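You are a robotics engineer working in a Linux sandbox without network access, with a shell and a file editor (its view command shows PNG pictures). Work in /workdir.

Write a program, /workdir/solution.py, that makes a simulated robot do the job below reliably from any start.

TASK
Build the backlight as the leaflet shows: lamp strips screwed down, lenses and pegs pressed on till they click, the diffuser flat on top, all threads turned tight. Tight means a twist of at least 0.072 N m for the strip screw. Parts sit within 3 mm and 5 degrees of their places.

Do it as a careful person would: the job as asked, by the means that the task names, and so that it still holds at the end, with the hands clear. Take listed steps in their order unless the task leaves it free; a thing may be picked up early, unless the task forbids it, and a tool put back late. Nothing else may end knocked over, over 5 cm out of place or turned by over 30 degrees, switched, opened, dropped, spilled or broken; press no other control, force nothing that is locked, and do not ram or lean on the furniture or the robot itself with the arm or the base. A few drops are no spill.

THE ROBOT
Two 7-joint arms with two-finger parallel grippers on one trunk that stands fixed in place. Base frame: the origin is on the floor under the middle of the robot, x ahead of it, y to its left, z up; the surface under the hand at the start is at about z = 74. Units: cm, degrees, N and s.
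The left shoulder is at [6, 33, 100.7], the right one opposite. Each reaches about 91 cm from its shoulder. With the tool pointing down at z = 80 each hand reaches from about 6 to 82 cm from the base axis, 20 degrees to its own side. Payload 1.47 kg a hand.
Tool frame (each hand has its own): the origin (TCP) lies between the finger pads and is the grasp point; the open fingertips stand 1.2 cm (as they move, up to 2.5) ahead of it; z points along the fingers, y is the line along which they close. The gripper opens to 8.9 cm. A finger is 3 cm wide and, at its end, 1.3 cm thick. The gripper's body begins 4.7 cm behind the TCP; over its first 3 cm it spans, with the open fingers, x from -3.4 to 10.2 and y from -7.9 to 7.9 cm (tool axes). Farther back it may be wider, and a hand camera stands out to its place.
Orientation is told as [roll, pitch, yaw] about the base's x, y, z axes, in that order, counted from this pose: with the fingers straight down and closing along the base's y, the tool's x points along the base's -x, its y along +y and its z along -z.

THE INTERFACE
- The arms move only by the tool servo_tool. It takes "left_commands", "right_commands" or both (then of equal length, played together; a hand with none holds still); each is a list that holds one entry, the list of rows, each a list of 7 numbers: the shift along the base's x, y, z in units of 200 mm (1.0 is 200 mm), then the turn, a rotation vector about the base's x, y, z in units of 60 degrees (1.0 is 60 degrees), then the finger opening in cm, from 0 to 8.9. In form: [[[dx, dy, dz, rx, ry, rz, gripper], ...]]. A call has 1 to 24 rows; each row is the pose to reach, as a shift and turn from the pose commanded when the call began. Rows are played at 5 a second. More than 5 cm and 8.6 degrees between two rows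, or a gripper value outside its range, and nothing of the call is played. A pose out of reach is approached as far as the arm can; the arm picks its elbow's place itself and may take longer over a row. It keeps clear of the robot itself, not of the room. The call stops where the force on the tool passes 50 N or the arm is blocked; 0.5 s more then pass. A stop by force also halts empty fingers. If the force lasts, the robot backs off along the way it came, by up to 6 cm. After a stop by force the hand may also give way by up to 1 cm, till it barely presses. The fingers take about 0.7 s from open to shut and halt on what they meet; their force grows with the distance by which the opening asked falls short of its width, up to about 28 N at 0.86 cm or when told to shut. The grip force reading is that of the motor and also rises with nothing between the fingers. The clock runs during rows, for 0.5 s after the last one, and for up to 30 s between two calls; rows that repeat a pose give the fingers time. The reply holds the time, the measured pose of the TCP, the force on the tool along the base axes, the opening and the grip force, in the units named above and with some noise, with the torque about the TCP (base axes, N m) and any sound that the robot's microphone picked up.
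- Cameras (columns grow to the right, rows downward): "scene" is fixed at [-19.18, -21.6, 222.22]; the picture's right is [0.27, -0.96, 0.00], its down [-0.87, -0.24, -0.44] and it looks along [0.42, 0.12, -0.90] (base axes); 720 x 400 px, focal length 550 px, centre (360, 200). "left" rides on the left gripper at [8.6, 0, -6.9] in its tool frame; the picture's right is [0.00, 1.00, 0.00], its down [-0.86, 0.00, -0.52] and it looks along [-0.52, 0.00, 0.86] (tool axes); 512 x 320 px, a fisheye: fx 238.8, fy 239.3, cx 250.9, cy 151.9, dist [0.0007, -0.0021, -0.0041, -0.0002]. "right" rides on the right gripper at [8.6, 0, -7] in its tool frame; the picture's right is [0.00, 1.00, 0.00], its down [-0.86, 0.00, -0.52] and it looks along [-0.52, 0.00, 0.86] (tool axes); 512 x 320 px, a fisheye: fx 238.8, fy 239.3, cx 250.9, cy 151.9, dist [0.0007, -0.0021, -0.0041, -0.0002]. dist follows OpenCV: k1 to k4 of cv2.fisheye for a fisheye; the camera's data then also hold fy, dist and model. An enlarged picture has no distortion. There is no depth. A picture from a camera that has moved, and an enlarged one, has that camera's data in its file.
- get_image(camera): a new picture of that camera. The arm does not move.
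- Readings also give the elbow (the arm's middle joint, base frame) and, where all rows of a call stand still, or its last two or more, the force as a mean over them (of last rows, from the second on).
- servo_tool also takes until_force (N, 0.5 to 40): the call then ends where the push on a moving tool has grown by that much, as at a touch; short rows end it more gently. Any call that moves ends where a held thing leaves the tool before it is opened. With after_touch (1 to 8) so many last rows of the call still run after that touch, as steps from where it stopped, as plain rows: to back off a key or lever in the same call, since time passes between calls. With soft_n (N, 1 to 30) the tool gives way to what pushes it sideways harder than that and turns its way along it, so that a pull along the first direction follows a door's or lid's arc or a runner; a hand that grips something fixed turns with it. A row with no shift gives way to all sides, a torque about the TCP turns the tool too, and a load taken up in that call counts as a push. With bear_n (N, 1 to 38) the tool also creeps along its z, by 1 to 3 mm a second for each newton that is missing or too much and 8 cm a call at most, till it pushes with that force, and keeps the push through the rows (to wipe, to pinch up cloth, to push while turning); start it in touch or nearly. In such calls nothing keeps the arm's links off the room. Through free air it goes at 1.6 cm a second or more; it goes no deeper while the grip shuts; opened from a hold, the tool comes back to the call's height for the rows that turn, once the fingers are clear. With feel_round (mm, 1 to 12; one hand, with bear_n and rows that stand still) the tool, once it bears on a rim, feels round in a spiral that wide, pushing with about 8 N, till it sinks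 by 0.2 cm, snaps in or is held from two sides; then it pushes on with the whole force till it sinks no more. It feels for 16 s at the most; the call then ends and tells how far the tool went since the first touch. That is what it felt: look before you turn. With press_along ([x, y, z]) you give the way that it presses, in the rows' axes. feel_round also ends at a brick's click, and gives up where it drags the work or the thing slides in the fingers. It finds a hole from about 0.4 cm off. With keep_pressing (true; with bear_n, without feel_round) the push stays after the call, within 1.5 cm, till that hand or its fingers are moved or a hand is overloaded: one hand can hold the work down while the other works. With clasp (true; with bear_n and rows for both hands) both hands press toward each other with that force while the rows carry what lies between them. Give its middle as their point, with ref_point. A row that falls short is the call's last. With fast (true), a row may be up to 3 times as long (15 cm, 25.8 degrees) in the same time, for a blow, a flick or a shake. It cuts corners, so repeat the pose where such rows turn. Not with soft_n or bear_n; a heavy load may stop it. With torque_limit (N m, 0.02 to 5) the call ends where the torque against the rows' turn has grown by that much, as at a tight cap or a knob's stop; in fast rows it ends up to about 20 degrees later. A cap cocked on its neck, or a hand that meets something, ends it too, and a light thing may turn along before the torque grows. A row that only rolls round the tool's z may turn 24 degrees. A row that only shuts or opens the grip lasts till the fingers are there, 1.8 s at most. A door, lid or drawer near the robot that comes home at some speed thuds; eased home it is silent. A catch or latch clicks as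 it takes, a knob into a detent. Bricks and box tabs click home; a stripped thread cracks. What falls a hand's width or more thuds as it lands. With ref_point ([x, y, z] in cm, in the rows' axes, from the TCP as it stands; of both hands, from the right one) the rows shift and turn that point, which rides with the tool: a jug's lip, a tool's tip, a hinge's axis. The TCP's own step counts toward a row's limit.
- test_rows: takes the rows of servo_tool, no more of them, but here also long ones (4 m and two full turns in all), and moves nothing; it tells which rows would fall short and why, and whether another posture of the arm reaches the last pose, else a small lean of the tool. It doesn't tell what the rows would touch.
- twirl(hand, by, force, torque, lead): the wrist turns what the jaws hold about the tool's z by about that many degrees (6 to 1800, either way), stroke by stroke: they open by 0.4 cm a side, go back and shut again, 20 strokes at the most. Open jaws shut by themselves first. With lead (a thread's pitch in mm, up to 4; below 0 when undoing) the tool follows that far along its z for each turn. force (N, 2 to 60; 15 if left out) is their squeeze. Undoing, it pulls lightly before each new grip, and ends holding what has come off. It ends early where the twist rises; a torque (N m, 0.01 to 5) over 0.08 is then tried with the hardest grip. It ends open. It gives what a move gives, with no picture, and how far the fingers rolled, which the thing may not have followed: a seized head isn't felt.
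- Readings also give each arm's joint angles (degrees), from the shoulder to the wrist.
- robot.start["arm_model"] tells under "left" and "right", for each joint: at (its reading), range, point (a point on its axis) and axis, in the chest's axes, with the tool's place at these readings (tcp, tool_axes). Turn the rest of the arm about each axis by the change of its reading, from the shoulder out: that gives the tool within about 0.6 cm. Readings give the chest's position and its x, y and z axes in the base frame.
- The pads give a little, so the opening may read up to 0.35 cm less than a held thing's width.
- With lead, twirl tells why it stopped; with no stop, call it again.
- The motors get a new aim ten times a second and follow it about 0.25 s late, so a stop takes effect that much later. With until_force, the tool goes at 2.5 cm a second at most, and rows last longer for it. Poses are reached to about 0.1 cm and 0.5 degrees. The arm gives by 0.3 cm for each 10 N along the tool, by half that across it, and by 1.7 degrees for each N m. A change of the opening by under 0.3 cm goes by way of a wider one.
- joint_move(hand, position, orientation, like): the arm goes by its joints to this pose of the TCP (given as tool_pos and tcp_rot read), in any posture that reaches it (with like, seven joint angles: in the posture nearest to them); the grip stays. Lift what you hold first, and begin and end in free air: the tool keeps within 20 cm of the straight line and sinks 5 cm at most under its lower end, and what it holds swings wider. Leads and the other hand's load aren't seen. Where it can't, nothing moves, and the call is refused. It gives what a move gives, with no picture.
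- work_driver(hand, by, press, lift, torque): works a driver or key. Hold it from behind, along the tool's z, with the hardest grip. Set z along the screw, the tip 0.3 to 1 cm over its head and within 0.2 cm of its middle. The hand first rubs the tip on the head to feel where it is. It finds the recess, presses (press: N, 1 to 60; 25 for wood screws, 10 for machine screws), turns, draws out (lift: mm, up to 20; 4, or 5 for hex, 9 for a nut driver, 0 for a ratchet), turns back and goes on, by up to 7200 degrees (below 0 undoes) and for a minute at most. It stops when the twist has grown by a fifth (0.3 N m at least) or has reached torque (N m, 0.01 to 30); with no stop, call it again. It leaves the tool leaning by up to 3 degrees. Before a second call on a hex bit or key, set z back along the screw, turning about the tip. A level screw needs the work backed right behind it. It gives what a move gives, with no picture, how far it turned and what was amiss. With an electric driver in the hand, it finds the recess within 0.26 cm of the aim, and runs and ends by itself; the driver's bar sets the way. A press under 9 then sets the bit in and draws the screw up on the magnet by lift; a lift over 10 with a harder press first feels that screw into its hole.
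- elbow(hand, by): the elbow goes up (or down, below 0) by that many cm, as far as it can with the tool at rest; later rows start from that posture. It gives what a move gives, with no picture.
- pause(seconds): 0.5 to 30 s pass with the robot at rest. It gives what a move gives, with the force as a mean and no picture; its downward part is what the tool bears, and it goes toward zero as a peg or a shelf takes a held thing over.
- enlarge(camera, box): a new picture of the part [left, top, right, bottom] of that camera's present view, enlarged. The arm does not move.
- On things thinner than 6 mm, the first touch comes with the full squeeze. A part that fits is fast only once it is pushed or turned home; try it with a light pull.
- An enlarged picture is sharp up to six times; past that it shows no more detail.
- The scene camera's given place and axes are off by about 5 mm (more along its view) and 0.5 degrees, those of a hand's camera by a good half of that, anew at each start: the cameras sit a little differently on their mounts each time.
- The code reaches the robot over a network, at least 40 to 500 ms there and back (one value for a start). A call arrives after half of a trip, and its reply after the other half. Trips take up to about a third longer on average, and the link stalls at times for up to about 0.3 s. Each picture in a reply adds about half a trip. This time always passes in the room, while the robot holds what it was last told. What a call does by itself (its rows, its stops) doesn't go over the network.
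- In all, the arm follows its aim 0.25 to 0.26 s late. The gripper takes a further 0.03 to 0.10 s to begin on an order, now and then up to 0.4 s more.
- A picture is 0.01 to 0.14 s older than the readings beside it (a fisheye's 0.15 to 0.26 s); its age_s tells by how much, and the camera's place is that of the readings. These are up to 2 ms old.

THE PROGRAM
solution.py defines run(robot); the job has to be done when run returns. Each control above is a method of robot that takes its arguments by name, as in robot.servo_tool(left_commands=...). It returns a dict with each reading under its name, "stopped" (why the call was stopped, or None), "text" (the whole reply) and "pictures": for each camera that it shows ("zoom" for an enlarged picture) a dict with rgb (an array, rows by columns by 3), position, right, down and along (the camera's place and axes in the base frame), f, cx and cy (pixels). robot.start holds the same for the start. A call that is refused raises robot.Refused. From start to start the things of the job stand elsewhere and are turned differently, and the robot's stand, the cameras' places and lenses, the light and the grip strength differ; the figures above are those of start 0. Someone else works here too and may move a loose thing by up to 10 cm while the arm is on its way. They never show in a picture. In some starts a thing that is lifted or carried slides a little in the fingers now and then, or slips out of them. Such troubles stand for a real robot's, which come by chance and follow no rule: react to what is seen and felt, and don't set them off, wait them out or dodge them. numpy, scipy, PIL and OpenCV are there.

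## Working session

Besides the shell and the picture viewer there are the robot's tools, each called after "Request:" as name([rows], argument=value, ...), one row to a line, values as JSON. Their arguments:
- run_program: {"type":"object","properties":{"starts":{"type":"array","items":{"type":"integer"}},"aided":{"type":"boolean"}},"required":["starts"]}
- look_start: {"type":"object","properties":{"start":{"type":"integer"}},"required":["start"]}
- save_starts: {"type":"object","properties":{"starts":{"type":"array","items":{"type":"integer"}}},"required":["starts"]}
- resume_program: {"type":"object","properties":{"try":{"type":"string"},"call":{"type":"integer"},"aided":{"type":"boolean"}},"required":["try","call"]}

Start 0 reads:
time: 0.0
left_tool_pos: [47.43, 46.19, 108.36]
left_tcp_rot: [0.0, 0.0, 0.0]
left_contact_force: [0.4, 0.7, -0.2]
left_moment: [-0.01, 0.01, -0.01]
left_opening: 8.89
left_grip_force: 0.2
left_joint angles: [-87.9, -19.4, 59.3, 106.5, 16.7, 84.0, 148.1]
left_elbow: [10.2, 25.55, 129.16]
right_tool_pos: [46.22, -2.52, 99.69]
right_tcp_rot: [0.0, 0.0, 0.0]
right_contact_force: [0.1, 0.1, 0.2]
right_moment: [-0.01, 0.04, -0.02]
right_opening: 8.87
right_grip_force: 0.0
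right_joint angles: [25.4, 5.7, 12.3, 105.3, -1.3, 69.1, -141.9]
right_elbow: [13.07, -28.6, 129.36]
chest position: [-0.01, 0.0, 100.72]
chest axes: [[1.0, 0.0, 0.0], [0.0, 1.0, 0.0], [0.0, 0.0, 1.0]]
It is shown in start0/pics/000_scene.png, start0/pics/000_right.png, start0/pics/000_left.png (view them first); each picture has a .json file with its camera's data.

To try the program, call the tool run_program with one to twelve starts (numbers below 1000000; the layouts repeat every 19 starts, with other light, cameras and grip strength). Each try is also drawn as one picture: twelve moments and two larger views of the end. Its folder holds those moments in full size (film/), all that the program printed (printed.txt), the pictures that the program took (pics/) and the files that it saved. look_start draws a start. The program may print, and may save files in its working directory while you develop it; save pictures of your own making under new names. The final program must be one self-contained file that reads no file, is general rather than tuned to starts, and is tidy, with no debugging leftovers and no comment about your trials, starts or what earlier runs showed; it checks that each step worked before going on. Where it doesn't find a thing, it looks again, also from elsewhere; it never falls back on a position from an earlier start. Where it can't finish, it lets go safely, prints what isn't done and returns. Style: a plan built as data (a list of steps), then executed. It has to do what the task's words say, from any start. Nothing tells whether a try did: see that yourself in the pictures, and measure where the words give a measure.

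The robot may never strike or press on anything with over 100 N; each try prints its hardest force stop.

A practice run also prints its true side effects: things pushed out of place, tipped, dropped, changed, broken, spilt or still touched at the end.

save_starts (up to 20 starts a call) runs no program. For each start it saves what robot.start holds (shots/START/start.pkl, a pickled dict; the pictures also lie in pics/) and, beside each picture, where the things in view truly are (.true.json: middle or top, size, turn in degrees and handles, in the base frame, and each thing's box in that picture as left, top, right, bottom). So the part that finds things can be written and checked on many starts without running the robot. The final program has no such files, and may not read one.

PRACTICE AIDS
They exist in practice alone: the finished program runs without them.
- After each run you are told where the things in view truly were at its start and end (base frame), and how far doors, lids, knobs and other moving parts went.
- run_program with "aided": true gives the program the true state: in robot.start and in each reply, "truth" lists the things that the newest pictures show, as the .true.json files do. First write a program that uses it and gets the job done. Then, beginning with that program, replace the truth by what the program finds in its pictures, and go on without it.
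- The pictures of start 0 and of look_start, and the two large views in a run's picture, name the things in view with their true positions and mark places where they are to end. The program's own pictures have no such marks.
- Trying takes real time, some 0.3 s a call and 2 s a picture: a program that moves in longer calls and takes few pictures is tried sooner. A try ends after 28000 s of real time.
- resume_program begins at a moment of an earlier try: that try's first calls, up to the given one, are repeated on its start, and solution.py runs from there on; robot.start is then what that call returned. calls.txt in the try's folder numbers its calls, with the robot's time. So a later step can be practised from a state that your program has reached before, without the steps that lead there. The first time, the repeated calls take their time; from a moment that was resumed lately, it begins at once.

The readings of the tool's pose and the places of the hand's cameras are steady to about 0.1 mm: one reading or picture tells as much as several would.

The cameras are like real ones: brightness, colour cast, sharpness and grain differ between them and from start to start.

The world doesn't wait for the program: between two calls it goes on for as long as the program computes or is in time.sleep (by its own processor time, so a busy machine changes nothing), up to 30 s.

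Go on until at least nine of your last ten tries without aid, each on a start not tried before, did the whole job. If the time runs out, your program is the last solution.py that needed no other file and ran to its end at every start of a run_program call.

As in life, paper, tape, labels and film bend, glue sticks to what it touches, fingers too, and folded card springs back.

```bash
cd /workdir; ls -laR . | head -50; for f in start0/pics/*.json; do echo $f; cat $f; echo; done; nproc; free -g; python3 -c "import cv2, numpy, scipy; print(cv2.__version__, numpy.__version__, scipy.__version__)"
```

```text
.:
total 16
drwxr-xr-x  4 agent agent 4096 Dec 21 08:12 .
drwxr-xr-x 22 root  root  4096 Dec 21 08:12 ..
drwxr-xr-x  2 agent agent 4096 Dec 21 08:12 pics
drwxr-xr-x  3 agent agent 4096 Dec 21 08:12 start0

./pics:
total 8
drwxr-xr-x 2 agent agent 4096 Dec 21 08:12 .
drwxr-xr-x 4 agent agent 4096 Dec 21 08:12 ..

./start0:
total 12
drwxr-xr-x 3 agent agent 4096 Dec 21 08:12 .
drwxr-xr-x 4 agent agent 4096 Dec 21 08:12 ..
drwxr-xr-x 2 agent agent 4096 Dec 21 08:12 pics

./start0/pics:
total 884
drwxr-xr-x 2 agent agent   4096 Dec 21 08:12 .
drwxr-xr-x 3 agent agent   4096 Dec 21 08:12 ..
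-rw-r--r-- 1 agent agent    271 Jan  1  1970 000_left.json
-rw-r--r-- 1 agent agent 240530 Jan  1  1970 000_left.png
-rw-r--r-- 1 agent agent    269 Jan  1  1970 000_right.json
-rw-r--r-- 1 agent agent 235595 Jan  1  1970 000_right.png
-rw-r--r-- 1 agent agent    197 Jan  1  1970 000_scene.json
-rw-r--r-- 1 agent agent 403117 Jan  1  1970 000_scene.png
start0/pics/000_left.json
{"position": [38.87, 46.15, 115.25], "right": [-0.0011, 1.0, 0.0007], "down": [0.8562, 0.0006, 0.5167], "along": [0.5167, 0.0011, -0.8562], "f": 238.8, "cx": 250.9, "cy": 151.9, "fy": 239.3, "dist": [0.0007, -0.0021, -0.0041, -0.0002], "model": "fisheye", "age_s": 0.183}
start0/pics/000_right.json
{"position": [37.65, -2.61, 106.76], "right": [-0.0013, 1.0, 0.0004], "down": [0.8562, 0.001, 0.5166], "along": [0.5166, 0.001, -0.8562], "f": 238.8, "cx": 250.9, "cy": 151.9, "fy": 239.3, "dist": [0.0007, -0.0021, -0.0041, -0.0002], "model": "fisheye", "age_s": 0.218}
start0/pics/000_scene.json
{"position": [-19.18, -21.6, 222.22], "right": [0.2668, -0.9638, 0.0], "down": [-0.8672, -0.2401, -0.4362], "along": [0.4204, 0.1164, -0.8998], "f": 549.5, "cx": 360.0, "cy": 200.0, "age_s": 0.061}
2
               total        used        free      shared  buff/cache   available
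Mem:               3           0           3           0           0           3
Swap:              0           0           0
4.12.0 2.3.5 1.16.1
```

View /workdir/start0/pics/000_scene.png

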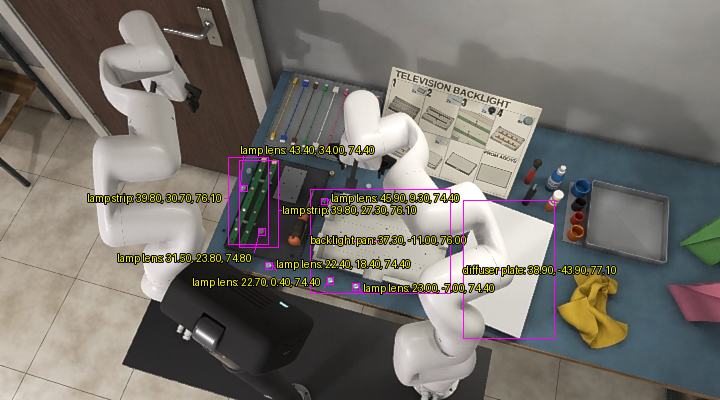

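View /workdir/start0/pics/000_right.png

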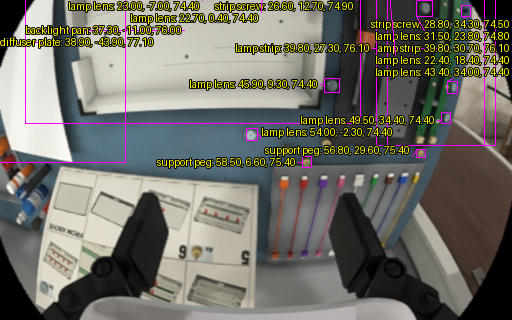

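View /workdir/start0/pics/000_left.png

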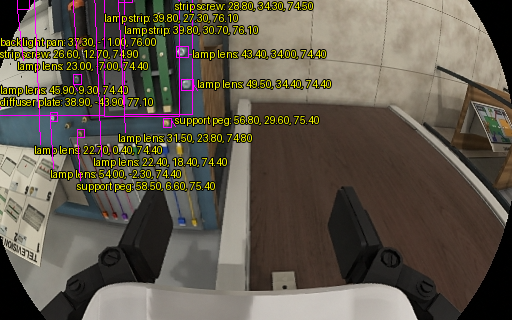

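Request:
save_starts(starts=[0,1,2,3,4,5,6,7,8,9,10,11,12,13,14,15,16,17,18])

```text
shots/0: start.pkl, pics/000_scene.true.json, pics/000_right.true.json, pics/000_left.true.json
shots/1: start.pkl, pics/000_scene.true.json, pics/000_right.true.json, pics/000_left.true.json
shots/2: start.pkl, pics/000_scene.true.json, pics/000_right.true.json, pics/000_left.true.json
shots/3: start.pkl, pics/000_scene.true.json, pics/000_right.true.json, pics/000_left.true.json
shots/4: start.pkl, pics/000_scene.true.json, pics/000_right.true.json, pics/000_left.true.json
shots/5: start.pkl, pics/000_scene.true.json, pics/000_right.true.json, pics/000_left.true.json
shots/6: start.pkl, pics/000_scene.true.json, pics/000_right.true.json, pics/000_left.true.json
shots/7: start.pkl, pics/000_scene.true.json, pics/000_right.true.json, pics/000_left.true.json
shots/8: start.pkl, pics/000_scene.true.json, pics/000_right.true.json, pics/000_left.true.json
shots/9: start.pkl, pics/000_scene.true.json, pics/000_right.true.json, pics/000_left.true.json
shots/10: start.pkl, pics/000_scene.true.json, pics/000_right.true.json, pics/000_left.true.json
shots/11: start.pkl, pics/000_scene.true.json, pics/000_right.true.json, pics/000_left.true.json
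shots/12: start.pkl, pics/000_scene.true.json, pics/000_right.true.json, pics/000_left.true.json
shots/13: start.pkl, pics/000_scene.true.json, pics/000_right.true.json, pics/000_left.true.json
shots/14: start.pkl, pics/000_scene.true.json, pics/000_right.true.json, pics/000_left.true.json
shots/15: start.pkl, pics/000_scene.true.json, pics/000_right.true.json, pics/000_left.true.json
shots/16: start.pkl, pics/000_scene.true.json, pics/000_right.true.json, pics/000_left.true.json
shots/17: start.pkl, pics/000_scene.true.json, pics/000_right.true.json, pics/000_left.true.json
shots/18: start.pkl, pics/000_scene.true.json, pics/000_right.true.json, pics/000_left.true.json
```

```bash
cd /workdir; ls -la shots/0 shots/0/pics; cat shots/0/pics/000_scene.true.json; echo; cat shots/0/pics/000_right.true.json; echo; python3 -c "
import pickle
d=pickle.load(open('shots/0/start.pkl','rb'))
for k,v in d.items():
    if k=='pictures':
        for c,p in v.items():
            print(c,{a:(b if a!='rgb' else b.shape) for a,b in p.items()})
    else: print(k,':',v)
"
```

```text
shots/0:
total 1824
drwxr-xr-x  3 agent agent    4096 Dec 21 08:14 .
drwxr-xr-x 21 agent agent    4096 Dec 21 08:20 ..
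drwxr-xr-x  2 agent agent    4096 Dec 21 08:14 pics
-rw-r--r--  1 agent agent 1851856 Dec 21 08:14 start.pkl

shots/0/pics:
total 860
drwxr-xr-x 2 agent agent   4096 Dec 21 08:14 .
drwxr-xr-x 3 agent agent   4096 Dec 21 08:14 ..
-rw-r--r-- 1 agent agent    271 Jan  1  1970 000_left.json
-rw-r--r-- 1 agent agent 224356 Jan  1  1970 000_left.png
-rw-r--r-- 1 agent agent   2579 Jan  1  1970 000_left.true.json
-rw-r--r-- 1 agent agent    269 Jan  1  1970 000_right.json
-rw-r--r-- 1 agent agent 216038 Jan  1  1970 000_right.png
-rw-r--r-- 1 agent agent   2595 Jan  1  1970 000_right.true.json
-rw-r--r-- 1 agent agent    197 Jan  1  1970 000_scene.json
-rw-r--r-- 1 agent agent 402731 Jan  1  1970 000_scene.png
-rw-r--r-- 1 agent agent   2432 Jan  1  1970 000_scene.true.json
{"time_s": 0.0, "things": [{"name": "backlight pan", "centre": [37.3, -11.0, 76.0], "size": [36.1, 22.6, 4.0], "yaw": -90.0, "tilt": 0, "foot_top_z": [74.0, 78.0], "box": [310, 189, 450, 293]}, {"name": "diffuser plate", "centre": [38.9, -43.9, 77.1], "size": [34.9, 21.4, 0.2], "yaw": 172.0, "tilt": 0, "foot_top_z": [77.0, 77.2], "box": [463, 200, 554, 338]}, {"name": "lamp strip", "centre": [39.8, 30.7, 76.1], "size": [29.0, 1.8, 1.0], "yaw": 0.0, "tilt": 0, "foot_top_z": [75.6, 76.6], "box": [228, 157, 268, 244]}, {"name": "lamp strip", "centre": [39.8, 27.3, 76.1], "size": [29.0, 1.8, 1.0], "yaw": 0.0, "tilt": 0, "foot_top_z": [75.6, 76.6], "box": [239, 160, 278, 247]}, {"name": "strip screw", "centre": [28.8, 34.3, 74.5], "size": [0.9, 0.9, 1.1], "yaw": -133.0, "tilt": 0, "foot_top_z": [74.0, 75.1]}, {"name": "strip screw", "centre": [26.6, 12.7, 74.9], "size": [0.9, 0.9, 1.1], "yaw": 28.0, "tilt": 0, "foot_top_z": [74.4, 75.5]}, {"name": "lamp lens", "centre": [49.5, 34.4, 74.4], "size": [1.8, 1.8, 0.9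], "yaw": 59.0, "tilt": 0, "foot_top_z": [74.0, 74.9]}, {"name": "lamp lens", "centre": [23.0, -7.0, 74.4], "size": [1.8, 1.8, 0.9], "yaw": -157.0, "tilt": 0, "foot_top_z": [74.0, 74.9], "box": [352, 283, 359, 290]}, {"name": "lamp lens", "centre": [43.4, 34.0, 74.4], "size": [1.8, 1.8, 0.9], "yaw": -55.0, "tilt": 0, "foot_top_z": [74.0, 74.9], "box": [240, 185, 247, 191]}, {"name": "lamp lens", "centre": [45.9, 9.3, 74.4], "size": [1.8, 1.8, 0.9], "yaw": -82.0, "tilt": 0, "foot_top_z": [74.0, 74.9], "box": [321, 198, 327, 204]}, {"name": "lamp lens", "centre": [31.5, 23.8, 74.8], "size": [1.8, 1.8, 0.9], "yaw": 164.0, "tilt": 0, "foot_top_z": [74.4, 75.3], "box": [258, 228, 265, 235]}, {"name": "lamp lens", "centre": [22.7, 0.4, 74.4], "size": [1.8, 1.8, 0.9], "yaw": 117.0, "tilt": 0, "foot_top_z": [74.0, 74.9], "box": [327, 277, 333, 284]}, {"name": "lamp lens", "centre": [22.4, 18.4, 74.4], "size": [1.8, 1.8, 0.9], "yaw": -49.0, "tilt": 0, "foot_top_z": [74.0, 74.9], "box": [265, 262, 272, 269]}, {"name": "lamp lens", "centre": [54.0, -2.3, 74.4], "size": [1.8, 1.8, 0.9], "yaw": 121.0, "tilt": 0, "foot_top_z": [74.0, 74.9]}, {"name": "support peg", "centre": [58.5, 6.6, 75.4], "size": [1.3, 1.3, 2.8], "yaw": -50.0, "tilt": 0, "foot_top_z": [74.0, 76.8]}, {"name": "support peg", "centre": [56.8, 29.6, 75.4], "size": [1.3, 1.3, 2.8], "yaw": 64.0, "tilt": 0, "foot_top_z": [74.0, 76.8]}]}
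{"time_s": 0.0, "things": [{"name": "backlight pan", "centre": [37.3, -11.0, 76.0], "size": [36.1, 22.6, 4.0], "yaw": -90.0, "tilt": 0, "foot_top_z": [74.0, 78.0], "box": [25, -60, 360, 123]}, {"name": "diffuser plate", "centre": [38.9, -43.9, 77.1], "size": [34.9, 21.4, 0.2], "yaw": 172.0, "tilt": 0, "foot_top_z": [77.0, 77.2], "box": [-17, -73, 125, 162]}, {"name": "lamp strip", "centre": [39.8, 30.7, 76.1], "size": [29.0, 1.8, 1.0], "yaw": 0.0, "tilt": 0, "foot_top_z": [75.6, 76.6], "box": [387, -45, 495, 145]}, {"name": "lamp strip", "centre": [39.8, 27.3, 76.1], "size": [29.0, 1.8, 1.0], "yaw": 0.0, "tilt": 0, "foot_top_z": [75.6, 76.6], "box": [376, -48, 484, 145]}, {"name": "strip screw", "centre": [28.8, 34.3, 74.5], "size": [0.9, 0.9, 1.1], "yaw": -133.0, "tilt": 0, "foot_top_z": [74.0, 75.1], "box": [461, 5, 470, 16]}, {"name": "strip screw", "centre": [26.6, 12.7, 74.9], "size": [0.9, 0.9, 1.1], "yaw": 28.0, "tilt": 0, "foot_top_z": [74.4, 75.5], "box": [360, -46, 370, -38]}, {"name": "lamp lens", "centre": [49.5, 34.4, 74.4], "size": [1.8, 1.8, 0.9], "yaw": 59.0, "tilt": 0, "foot_top_z": [74.0, 74.9], "box": [441, 112, 450, 123]}, {"name": "lamp lens", "centre": [23.0, -7.0, 74.4], "size": [1.8, 1.8, 0.9], "yaw": -157.0, "tilt": 0, "foot_top_z": [74.0, 74.9], "box": [206, -82, 223, -68]}, {"name": "lamp lens", "centre": [43.4, 34.0, 74.4], "size": [1.8, 1.8, 0.9], "yaw": -55.0, "tilt": 0, "foot_top_z": [74.0, 74.9], "box": [447, 81, 457, 93]}, {"name": "lamp lens", "centre": [45.9, 9.3, 74.4], "size": [1.8, 1.8, 0.9], "yaw": -82.0, "tilt": 0, "foot_top_z": [74.0, 74.9], "box": [324, 78, 339, 92]}, {"name": "lamp lens", "centre": [31.5, 23.8, 74.8], "size": [1.8, 1.8, 0.9], "yaw": 164.0, "tilt": 0, "foot_top_z": [74.4, 75.3], "box": [416, 0, 432, 16]}, {"name":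 "lamp lens", "centre": [22.7, 0.4, 74.4], "size": [1.8, 1.8, 0.9], "yaw": 117.0, "tilt": 0, "foot_top_z": [74.0, 74.9], "box": [265, -84, 281, -71]}, {"name": "lamp lens", "centre": [22.4, 18.4, 74.4], "size": [1.8, 1.8, 0.9], "yaw": -49.0, "tilt": 0, "foot_top_z": [74.0, 74.9], "box": [385, -65, 406, -45]}, {"name": "lamp lens", "centre": [54.0, -2.3, 74.4], "size": [1.8, 1.8, 0.9], "yaw": 121.0, "tilt": 0, "foot_top_z": [74.0, 74.9], "box": [246, 128, 257, 140]}, {"name": "support peg", "centre": [58.5, 6.6, 75.4], "size": [1.3, 1.3, 2.8], "yaw": -50.0, "tilt": 0, "foot_top_z": [74.0, 76.8], "box": [302, 156, 311, 167]}, {"name": "support peg", "centre": [56.8, 29.6, 75.4], "size": [1.3, 1.3, 2.8], "yaw": 64.0, "tilt": 0, "foot_top_z": [74.0, 76.8], "box": [416, 149, 425, 157]}]}
stopped : None
text : time: 0.0
left_tool_pos: [47.43, 46.19, 108.36]
left_tcp_rot: [0.0, 0.0, 0.0]
left_contact_force: [0.4, 0.7, -0.2]
left_moment: [-0.01, 0.01, -0.01]
left_opening: 8.89
left_grip_force: 0.2
left_joint angles: [-87.9, -19.4, 59.3, 106.5, 16.7, 84.0, 148.1]
left_elbow: [10.2, 25.55, 129.16]
right_tool_pos: [46.22, -2.52, 99.69]
right_tcp_rot: [0.0, 0.0, 0.0]
right_contact_force: [0.1, 0.1, 0.2]
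right_moment: [-0.01, 0.04, -0.02]
right_opening: 8.87
right_grip_force: 0.0
right_joint angles: [25.4, 5.7, 12.3, 105.3, -1.3, 69.1, -141.9]
right_elbow: [13.07, -28.6, 129.36]
chest position: [-0.01, 0.0, 100.72]
chest axes: [[1.0, 0.0, 0.0], [0.0, 1.0, 0.0], [0.0, 0.0, 1.0]]
time : 0.0
left_tool_pos : [47.43, 46.19, 108.36]
left_tcp_rot : [0.0, 0.0, 0.0]
left_contact_force : [0.4, 0.7, -0.2]
left_moment : [-0.01, 0.01, -0.01]
left_opening : 8.89
left_grip_force : 0.2
left_joint angles : [-87.9, -19.4, 59.3, 106.5, 16.7, 84.0, 148.1]
left_elbow : [10.2, 25.55, 129.16]
right_tool_pos : [46.22, -2.52, 99.69]
right_tcp_rot : [0.0, 0.0, 0.0]
right_contact_force : [0.1, 0.1, 0.2]
right_moment : [-0.01, 0.04, -0.02]
right_opening : 8.87
right_grip_force : 0.0
right_joint angles : [25.4, 5.7, 12.3, 105.3, -1.3, 69.1, -141.9]
right_elbow : [13.07, -28.6, 129.36]
chest position : [-0.01, 0.0, 100.72]
chest axes : [[1.0, 0.0, 0.0], [0.0, 1.0, 0.0], [0.0, 0.0, 1.0]]
scene {'position': array([-19.18, -21.6 , 222.22]), 'right': array([ 0.2668, -0.9638,  0.    ]), 'down': array([-0.8672, -0.2401, -0.4362]), 'along': array([ 0.4204,  0.1164, -0.8998]), 'f': 549.5, 'cx': 360.0, 'cy': 200.0, 'age_s': 0.061, 'rgb': (400, 720, 3)}
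right {'position': array([ 37.65,  -2.61, 106.76]), 'right': array([-1.3e-03,  1.0e+00,  4.0e-04]), 'down': array([0.8562, 0.001 , 0.5166]), 'along': array([ 0.5166,  0.001 , -0.8562]), 'f': 238.8, 'cx': 250.9, 'cy': 151.9, 'fy': 239.3, 'dist': array([ 0.0007, -0.0021, -0.0041, -0.0002]), 'model': 'fisheye', 'age_s': 0.218, 'rgb': (320, 512, 3)}
left {'position': array([ 38.87,  46.15, 115.25]), 'right': array([-1.1e-03,  1.0e+00,  7.0e-04]), 'down': array([8.562e-01, 6.000e-04, 5.167e-01]), 'along': array([ 0.5167,  0.0011, -0.8562]), 'f': 238.8, 'cx': 250.9, 'cy': 151.9, 'fy': 239.3, 'dist': array([ 0.0007, -0.0021, -0.0041, -0.0002]), 'model': 'fisheye', 'age_s': 0.183, 'rgb': (320, 512, 3)}
arm_model : {'left': {'at': [-87.9, -19.4, 59.26, 106.45, 16.69, 84.01, 148.07], 'range': [[-175.0, 175.0], [-116.0, 118.0], [-175.0, 175.0], [-3.0, 181.0], [-175.0, 175.0], [-95.0, 178.0], [-175.0, 175.0]], 'point': [[6.0, 33.0, 0.0], [6.0, 33.0, 0.0], [5.64, 23.27, 27.64], [10.25, 25.64, 28.53], [40.99, 42.17, 32.34], [40.99, 42.17, 32.34], [47.44, 46.19, 22.64]], 'axis': [[0.0, 0.0, -1.0], [-0.9993, 0.0366, 0.0], [0.0122, 0.332, -0.9432], [-0.4811, 0.8288, 0.2856], [-0.8441, -0.5259, 0.1043], [-0.5288, 0.8487, 0.0], [-0.0001, 0.0, 1.0]], 'slides': [False, False, False, False, False, False, False], 'tcp': [47.44, 46.19, 7.66], 'tool_axes': [[-1.0, 0.0, -0.0001], [0.0, 1.0, 0.0], [0.0001, 0.0, -1.0]]}, 'right': {'at': [25.38, 5.74, 12.34, 105.28, -1.31, 69.12, -141.87], 'range': [[-175.0, 175.0], [-116.0, 118.0], [-175.0, 175.0], [-3.0, 181.0], [-175.0, 175.0], [-95.0, 178.0], [-175.0, 175.0]], 'point': [[6.0, -33.0, 0.0], [6.0, -33.0, 0.0], [8.65, -31.74, 29.15], [12.78, -28.54, 28.64], [40.23, -7.22, 23.67], [40.23, -7.22, 23.67], [46.21, -2.53, 13.97]], 'axis': [[0.0, 0.0, 1.0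], [-0.4286, 0.9035, 0.0], [0.0903, 0.0429, 0.995], [-0.6109, 0.7914, 0.0214], [0.735, 0.5769, -0.3565], [-0.6174, 0.7866, 0.0], [0.0, 0.0, -1.0]], 'slides': [False, False, False, False, False, False, False], 'tcp': [46.21, -2.53, -1.01], 'tool_axes': [[-1.0, 0.0, 0.0], [0.0, 1.0, 0.0], [0.0, 0.0, -1.0]]}}
```

```bash
cd /workdir; mkdir -p tmp; python3 -c "
import json,cv2,numpy as np
for s in range(19):
    seen={}
    for c in ['scene','right','left']:
        for t in json.load(open(f'shots/{s}/pics/000_{c}.true.json'))['things']:
            seen[(t['name'],tuple(t['centre']))]=t
    print('START',s)
    for k,t in sorted(seen.items()):
        print('  ',t['name'],t['centre'],t['size'],t['yaw'],t['tilt'])
" > tmp/truth.txt; grep -v -E 'lens|peg|screw' tmp/truth.txt
python3 -c "
import cv2,numpy as np
ims=[cv2.imread(f'/workdir/shots/{s}/pics/000_scene.png') for s in range(19)]
ims.append(ims[0]*0)
for k in range(4):
    sub=ims[k*6:k*6+6]
    while len(sub)<6: sub.append(ims[0]*0)
    cv2.imwrite(f'/workdir/tmp/m{k}.png',np.vstack([np.hstack(sub[i:i+2]) for i in (0,2,4)]))
"
```

```text
START 0
   backlight pan [37.3, -11.0, 76.0] [36.1, 22.6, 4.0] -90.0 0
   diffuser plate [38.9, -43.9, 77.1] [34.9, 21.4, 0.2] 172.0 0
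   lamp strip [39.8, 27.3, 76.1] [29.0, 1.8, 1.0] 0.0 0
   lamp strip [39.8, 30.7, 76.1] [29.0, 1.8, 1.0] 0.0 0
START 1
   backlight pan [39.3, -5.4, 76.0] [36.1, 22.6, 4.0] -92.0 0
   diffuser plate [42.7, -38.1, 77.1] [34.9, 21.4, 0.2] -177.0 0
   lamp strip [44.8, 32.3, 76.1] [29.0, 1.8, 1.0] 0.0 0
   lamp strip [44.8, 35.7, 76.1] [29.0, 1.8, 1.0] 0.0 0
START 2
   backlight pan [39.0, -15.4, 76.0] [36.1, 22.6, 4.0] -95.0 0
   diffuser plate [40.8, -48.0, 77.1] [34.9, 21.4, 0.2] -180.0 0
   lamp strip [39.8, 22.3, 76.1] [29.0, 1.8, 1.0] 0.0 0
   lamp strip [39.8, 25.7, 76.1] [29.0, 1.8, 1.0] 0.0 0
START 3
   backlight pan [42.4, -9.8, 76.0] [36.1, 22.6, 4.0] -89.0 0
   diffuser plate [45.8, -43.0, 77.1] [34.9, 21.4, 0.2] -180.0 0
   lamp strip [44.8, 27.3, 76.1] [29.0, 1.8, 1.0] 0.0 0
   lamp strip [44.8, 30.7, 76.1] [29.0, 1.8, 1.0] 0.0 0
START 4
   backlight pan [42.3, -6.0, 76.0] [36.1, 22.6, 4.0] -90.0 0
   diffuser plate [45.0, -39.0, 77.1] [34.9, 21.4, 0.2] -180.0 0
   lamp strip [44.8, 32.3, 76.1] [29.0, 1.8, 1.0] 0.0 0
   lamp strip [44.8, 35.7, 76.1] [29.0, 1.8, 1.0] 0.0 0
START 5
   backlight pan [39.3, -22.5, 76.0] [36.1, 22.6, 4.0] -90.0 0
   diffuser plate [44.5, -53.7, 77.1] [34.9, 21.4, 0.2] -179.0 0
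   lamp strip [44.8, 17.3, 76.1] [29.0, 1.8, 1.0] 0.0 0
   lamp strip [44.8, 20.7, 76.1] [29.0, 1.8, 1.0] 0.0 0
START 6
   backlight pan [47.3, -16.0, 76.0] [36.1, 22.6, 4.0] -90.0 0
   diffuser plate [47.5, -48.5, 77.1] [34.9, 21.4, 0.2] 174.0 0
   lamp strip [49.8, 22.3, 76.1] [29.0, 1.8, 1.0] 0.0 0
   lamp strip [49.8, 25.7, 76.1] [29.0, 1.8, 1.0] 0.0 0
START 7
   backlight pan [42.1, -14.8, 76.0] [36.1, 22.6, 4.0] -90.0 0
   diffuser plate [42.3, -48.8, 77.1] [34.9, 21.4, 0.2] 169.0 0
   lamp strip [44.8, 22.3, 76.1] [29.0, 1.8, 1.0] 0.0 0
   lamp strip [44.8, 25.7, 76.1] [29.0, 1.8, 1.0] 0.0 0
START 8
   backlight pan [37.3, -21.0, 76.0] [36.1, 22.6, 4.0] -90.0 0
   diffuser plate [39.6, -51.9, 77.1] [34.9, 21.4, 0.2] -180.0 0
   lamp strip [39.8, 17.3, 76.1] [29.0, 1.8, 1.0] 0.0 0
   lamp strip [39.8, 20.7, 76.1] [29.0, 1.8, 1.0] 0.0 0
START 9
   backlight pan [46.4, -15.3, 76.0] [36.1, 22.6, 4.0] -90.0 0
   diffuser plate [46.9, -48.9, 77.1] [34.9, 21.4, 0.2] 177.0 0
   lamp strip [49.8, 22.3, 76.1] [29.0, 1.8, 1.0] 0.0 0
   lamp strip [49.8, 25.7, 76.1] [29.0, 1.8, 1.0] 0.0 0
START 10
   backlight pan [38.2, -25.2, 76.0] [36.1, 22.6, 4.0] -91.0 0
   diffuser plate [42.4, -58.5, 77.1] [34.9, 21.4, 0.2] 175.0 0
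   lamp strip [44.8, 12.3, 76.1] [29.0, 1.8, 1.0] 0.0 0
   lamp strip [44.8, 15.7, 76.1] [29.0, 1.8, 1.0] 0.0 0
START 11
   backlight pan [42.3, -26.0, 76.0] [36.1, 22.6, 4.0] -90.0 0
   diffuser plate [43.9, -58.7, 77.1] [34.9, 21.4, 0.2] -175.0 0
   lamp strip [44.8, 12.3, 76.1] [29.0, 1.8, 1.0] 0.0 0
   lamp strip [44.8, 15.7, 76.1] [29.0, 1.8, 1.0] 0.0 0
START 12
   backlight pan [38.2, -15.7, 76.0] [36.1, 22.6, 4.0] -87.0 0
   diffuser plate [38.0, -47.1, 77.1] [34.9, 21.4, 0.2] -180.0 0
   lamp strip [39.8, 22.3, 76.1] [29.0, 1.8, 1.0] 0.0 0
   lamp strip [39.8, 25.7, 76.1] [29.0, 1.8, 1.0] 0.0 0
START 13
   backlight pan [42.3, -21.0, 76.0] [36.1, 22.6, 4.0] -90.0 0
   diffuser plate [44.3, -52.9, 77.1] [34.9, 21.4, 0.2] 177.0 0
   lamp strip [44.8, 17.3, 76.1] [29.0, 1.8, 1.0] 0.0 0
   lamp strip [44.8, 20.7, 76.1] [29.0, 1.8, 1.0] 0.0 0
START 14
   backlight pan [40.2, -22.0, 76.0] [36.1, 22.6, 4.0] -86.0 0
   diffuser plate [45.8, -53.0, 77.1] [34.9, 21.4, 0.2] -180.0 0
   lamp strip [44.8, 17.3, 76.1] [29.0, 1.8, 1.0] 0.0 0
   lamp strip [44.8, 20.7, 76.1] [29.0, 1.8, 1.0] 0.0 0
START 15
   backlight pan [41.2, -6.5, 76.0] [36.1, 22.6, 4.0] -91.0 0
   diffuser plate [45.0, -37.7, 77.1] [34.9, 21.4, 0.2] 179.0 0
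   lamp strip [44.8, 32.3, 76.1] [29.0, 1.8, 1.0] 0.0 0
   lamp strip [44.8, 35.7, 76.1] [29.0, 1.8, 1.0] 0.0 0
START 16
   backlight pan [44.1, -20.7, 76.0] [36.1, 22.6, 4.0] -92.0 0
   diffuser plate [44.9, -53.5, 77.1] [34.9, 21.4, 0.2] -179.0 0
   lamp strip [44.8, 17.3, 76.1] [29.0, 1.8, 1.0] 0.0 0
   lamp strip [44.8, 20.7, 76.1] [29.0, 1.8, 1.0] 0.0 0
START 17
   backlight pan [37.3, -26.0, 76.0] [36.1, 22.6, 4.0] -90.0 0
   diffuser plate [38.5, -58.4, 77.1] [34.9, 21.4, 0.2] -174.0 0
   lamp strip [39.8, 12.3, 76.1] [29.0, 1.8, 1.0] 0.0 0
   lamp strip [39.8, 15.7, 76.1] [29.0, 1.8, 1.0] 0.0 0
START 18
   backlight pan [42.3, -6.0, 76.0] [36.1, 22.6, 4.0] -90.0 0
   diffuser plate [44.1, -38.9, 77.1] [34.9, 21.4, 0.2] 174.0 0
   lamp strip [44.8, 32.3, 76.1] [29.0, 1.8, 1.0] 0.0 0
   lamp strip [44.8, 35.7, 76.1] [29.0, 1.8, 1.0] 0.0 0
```

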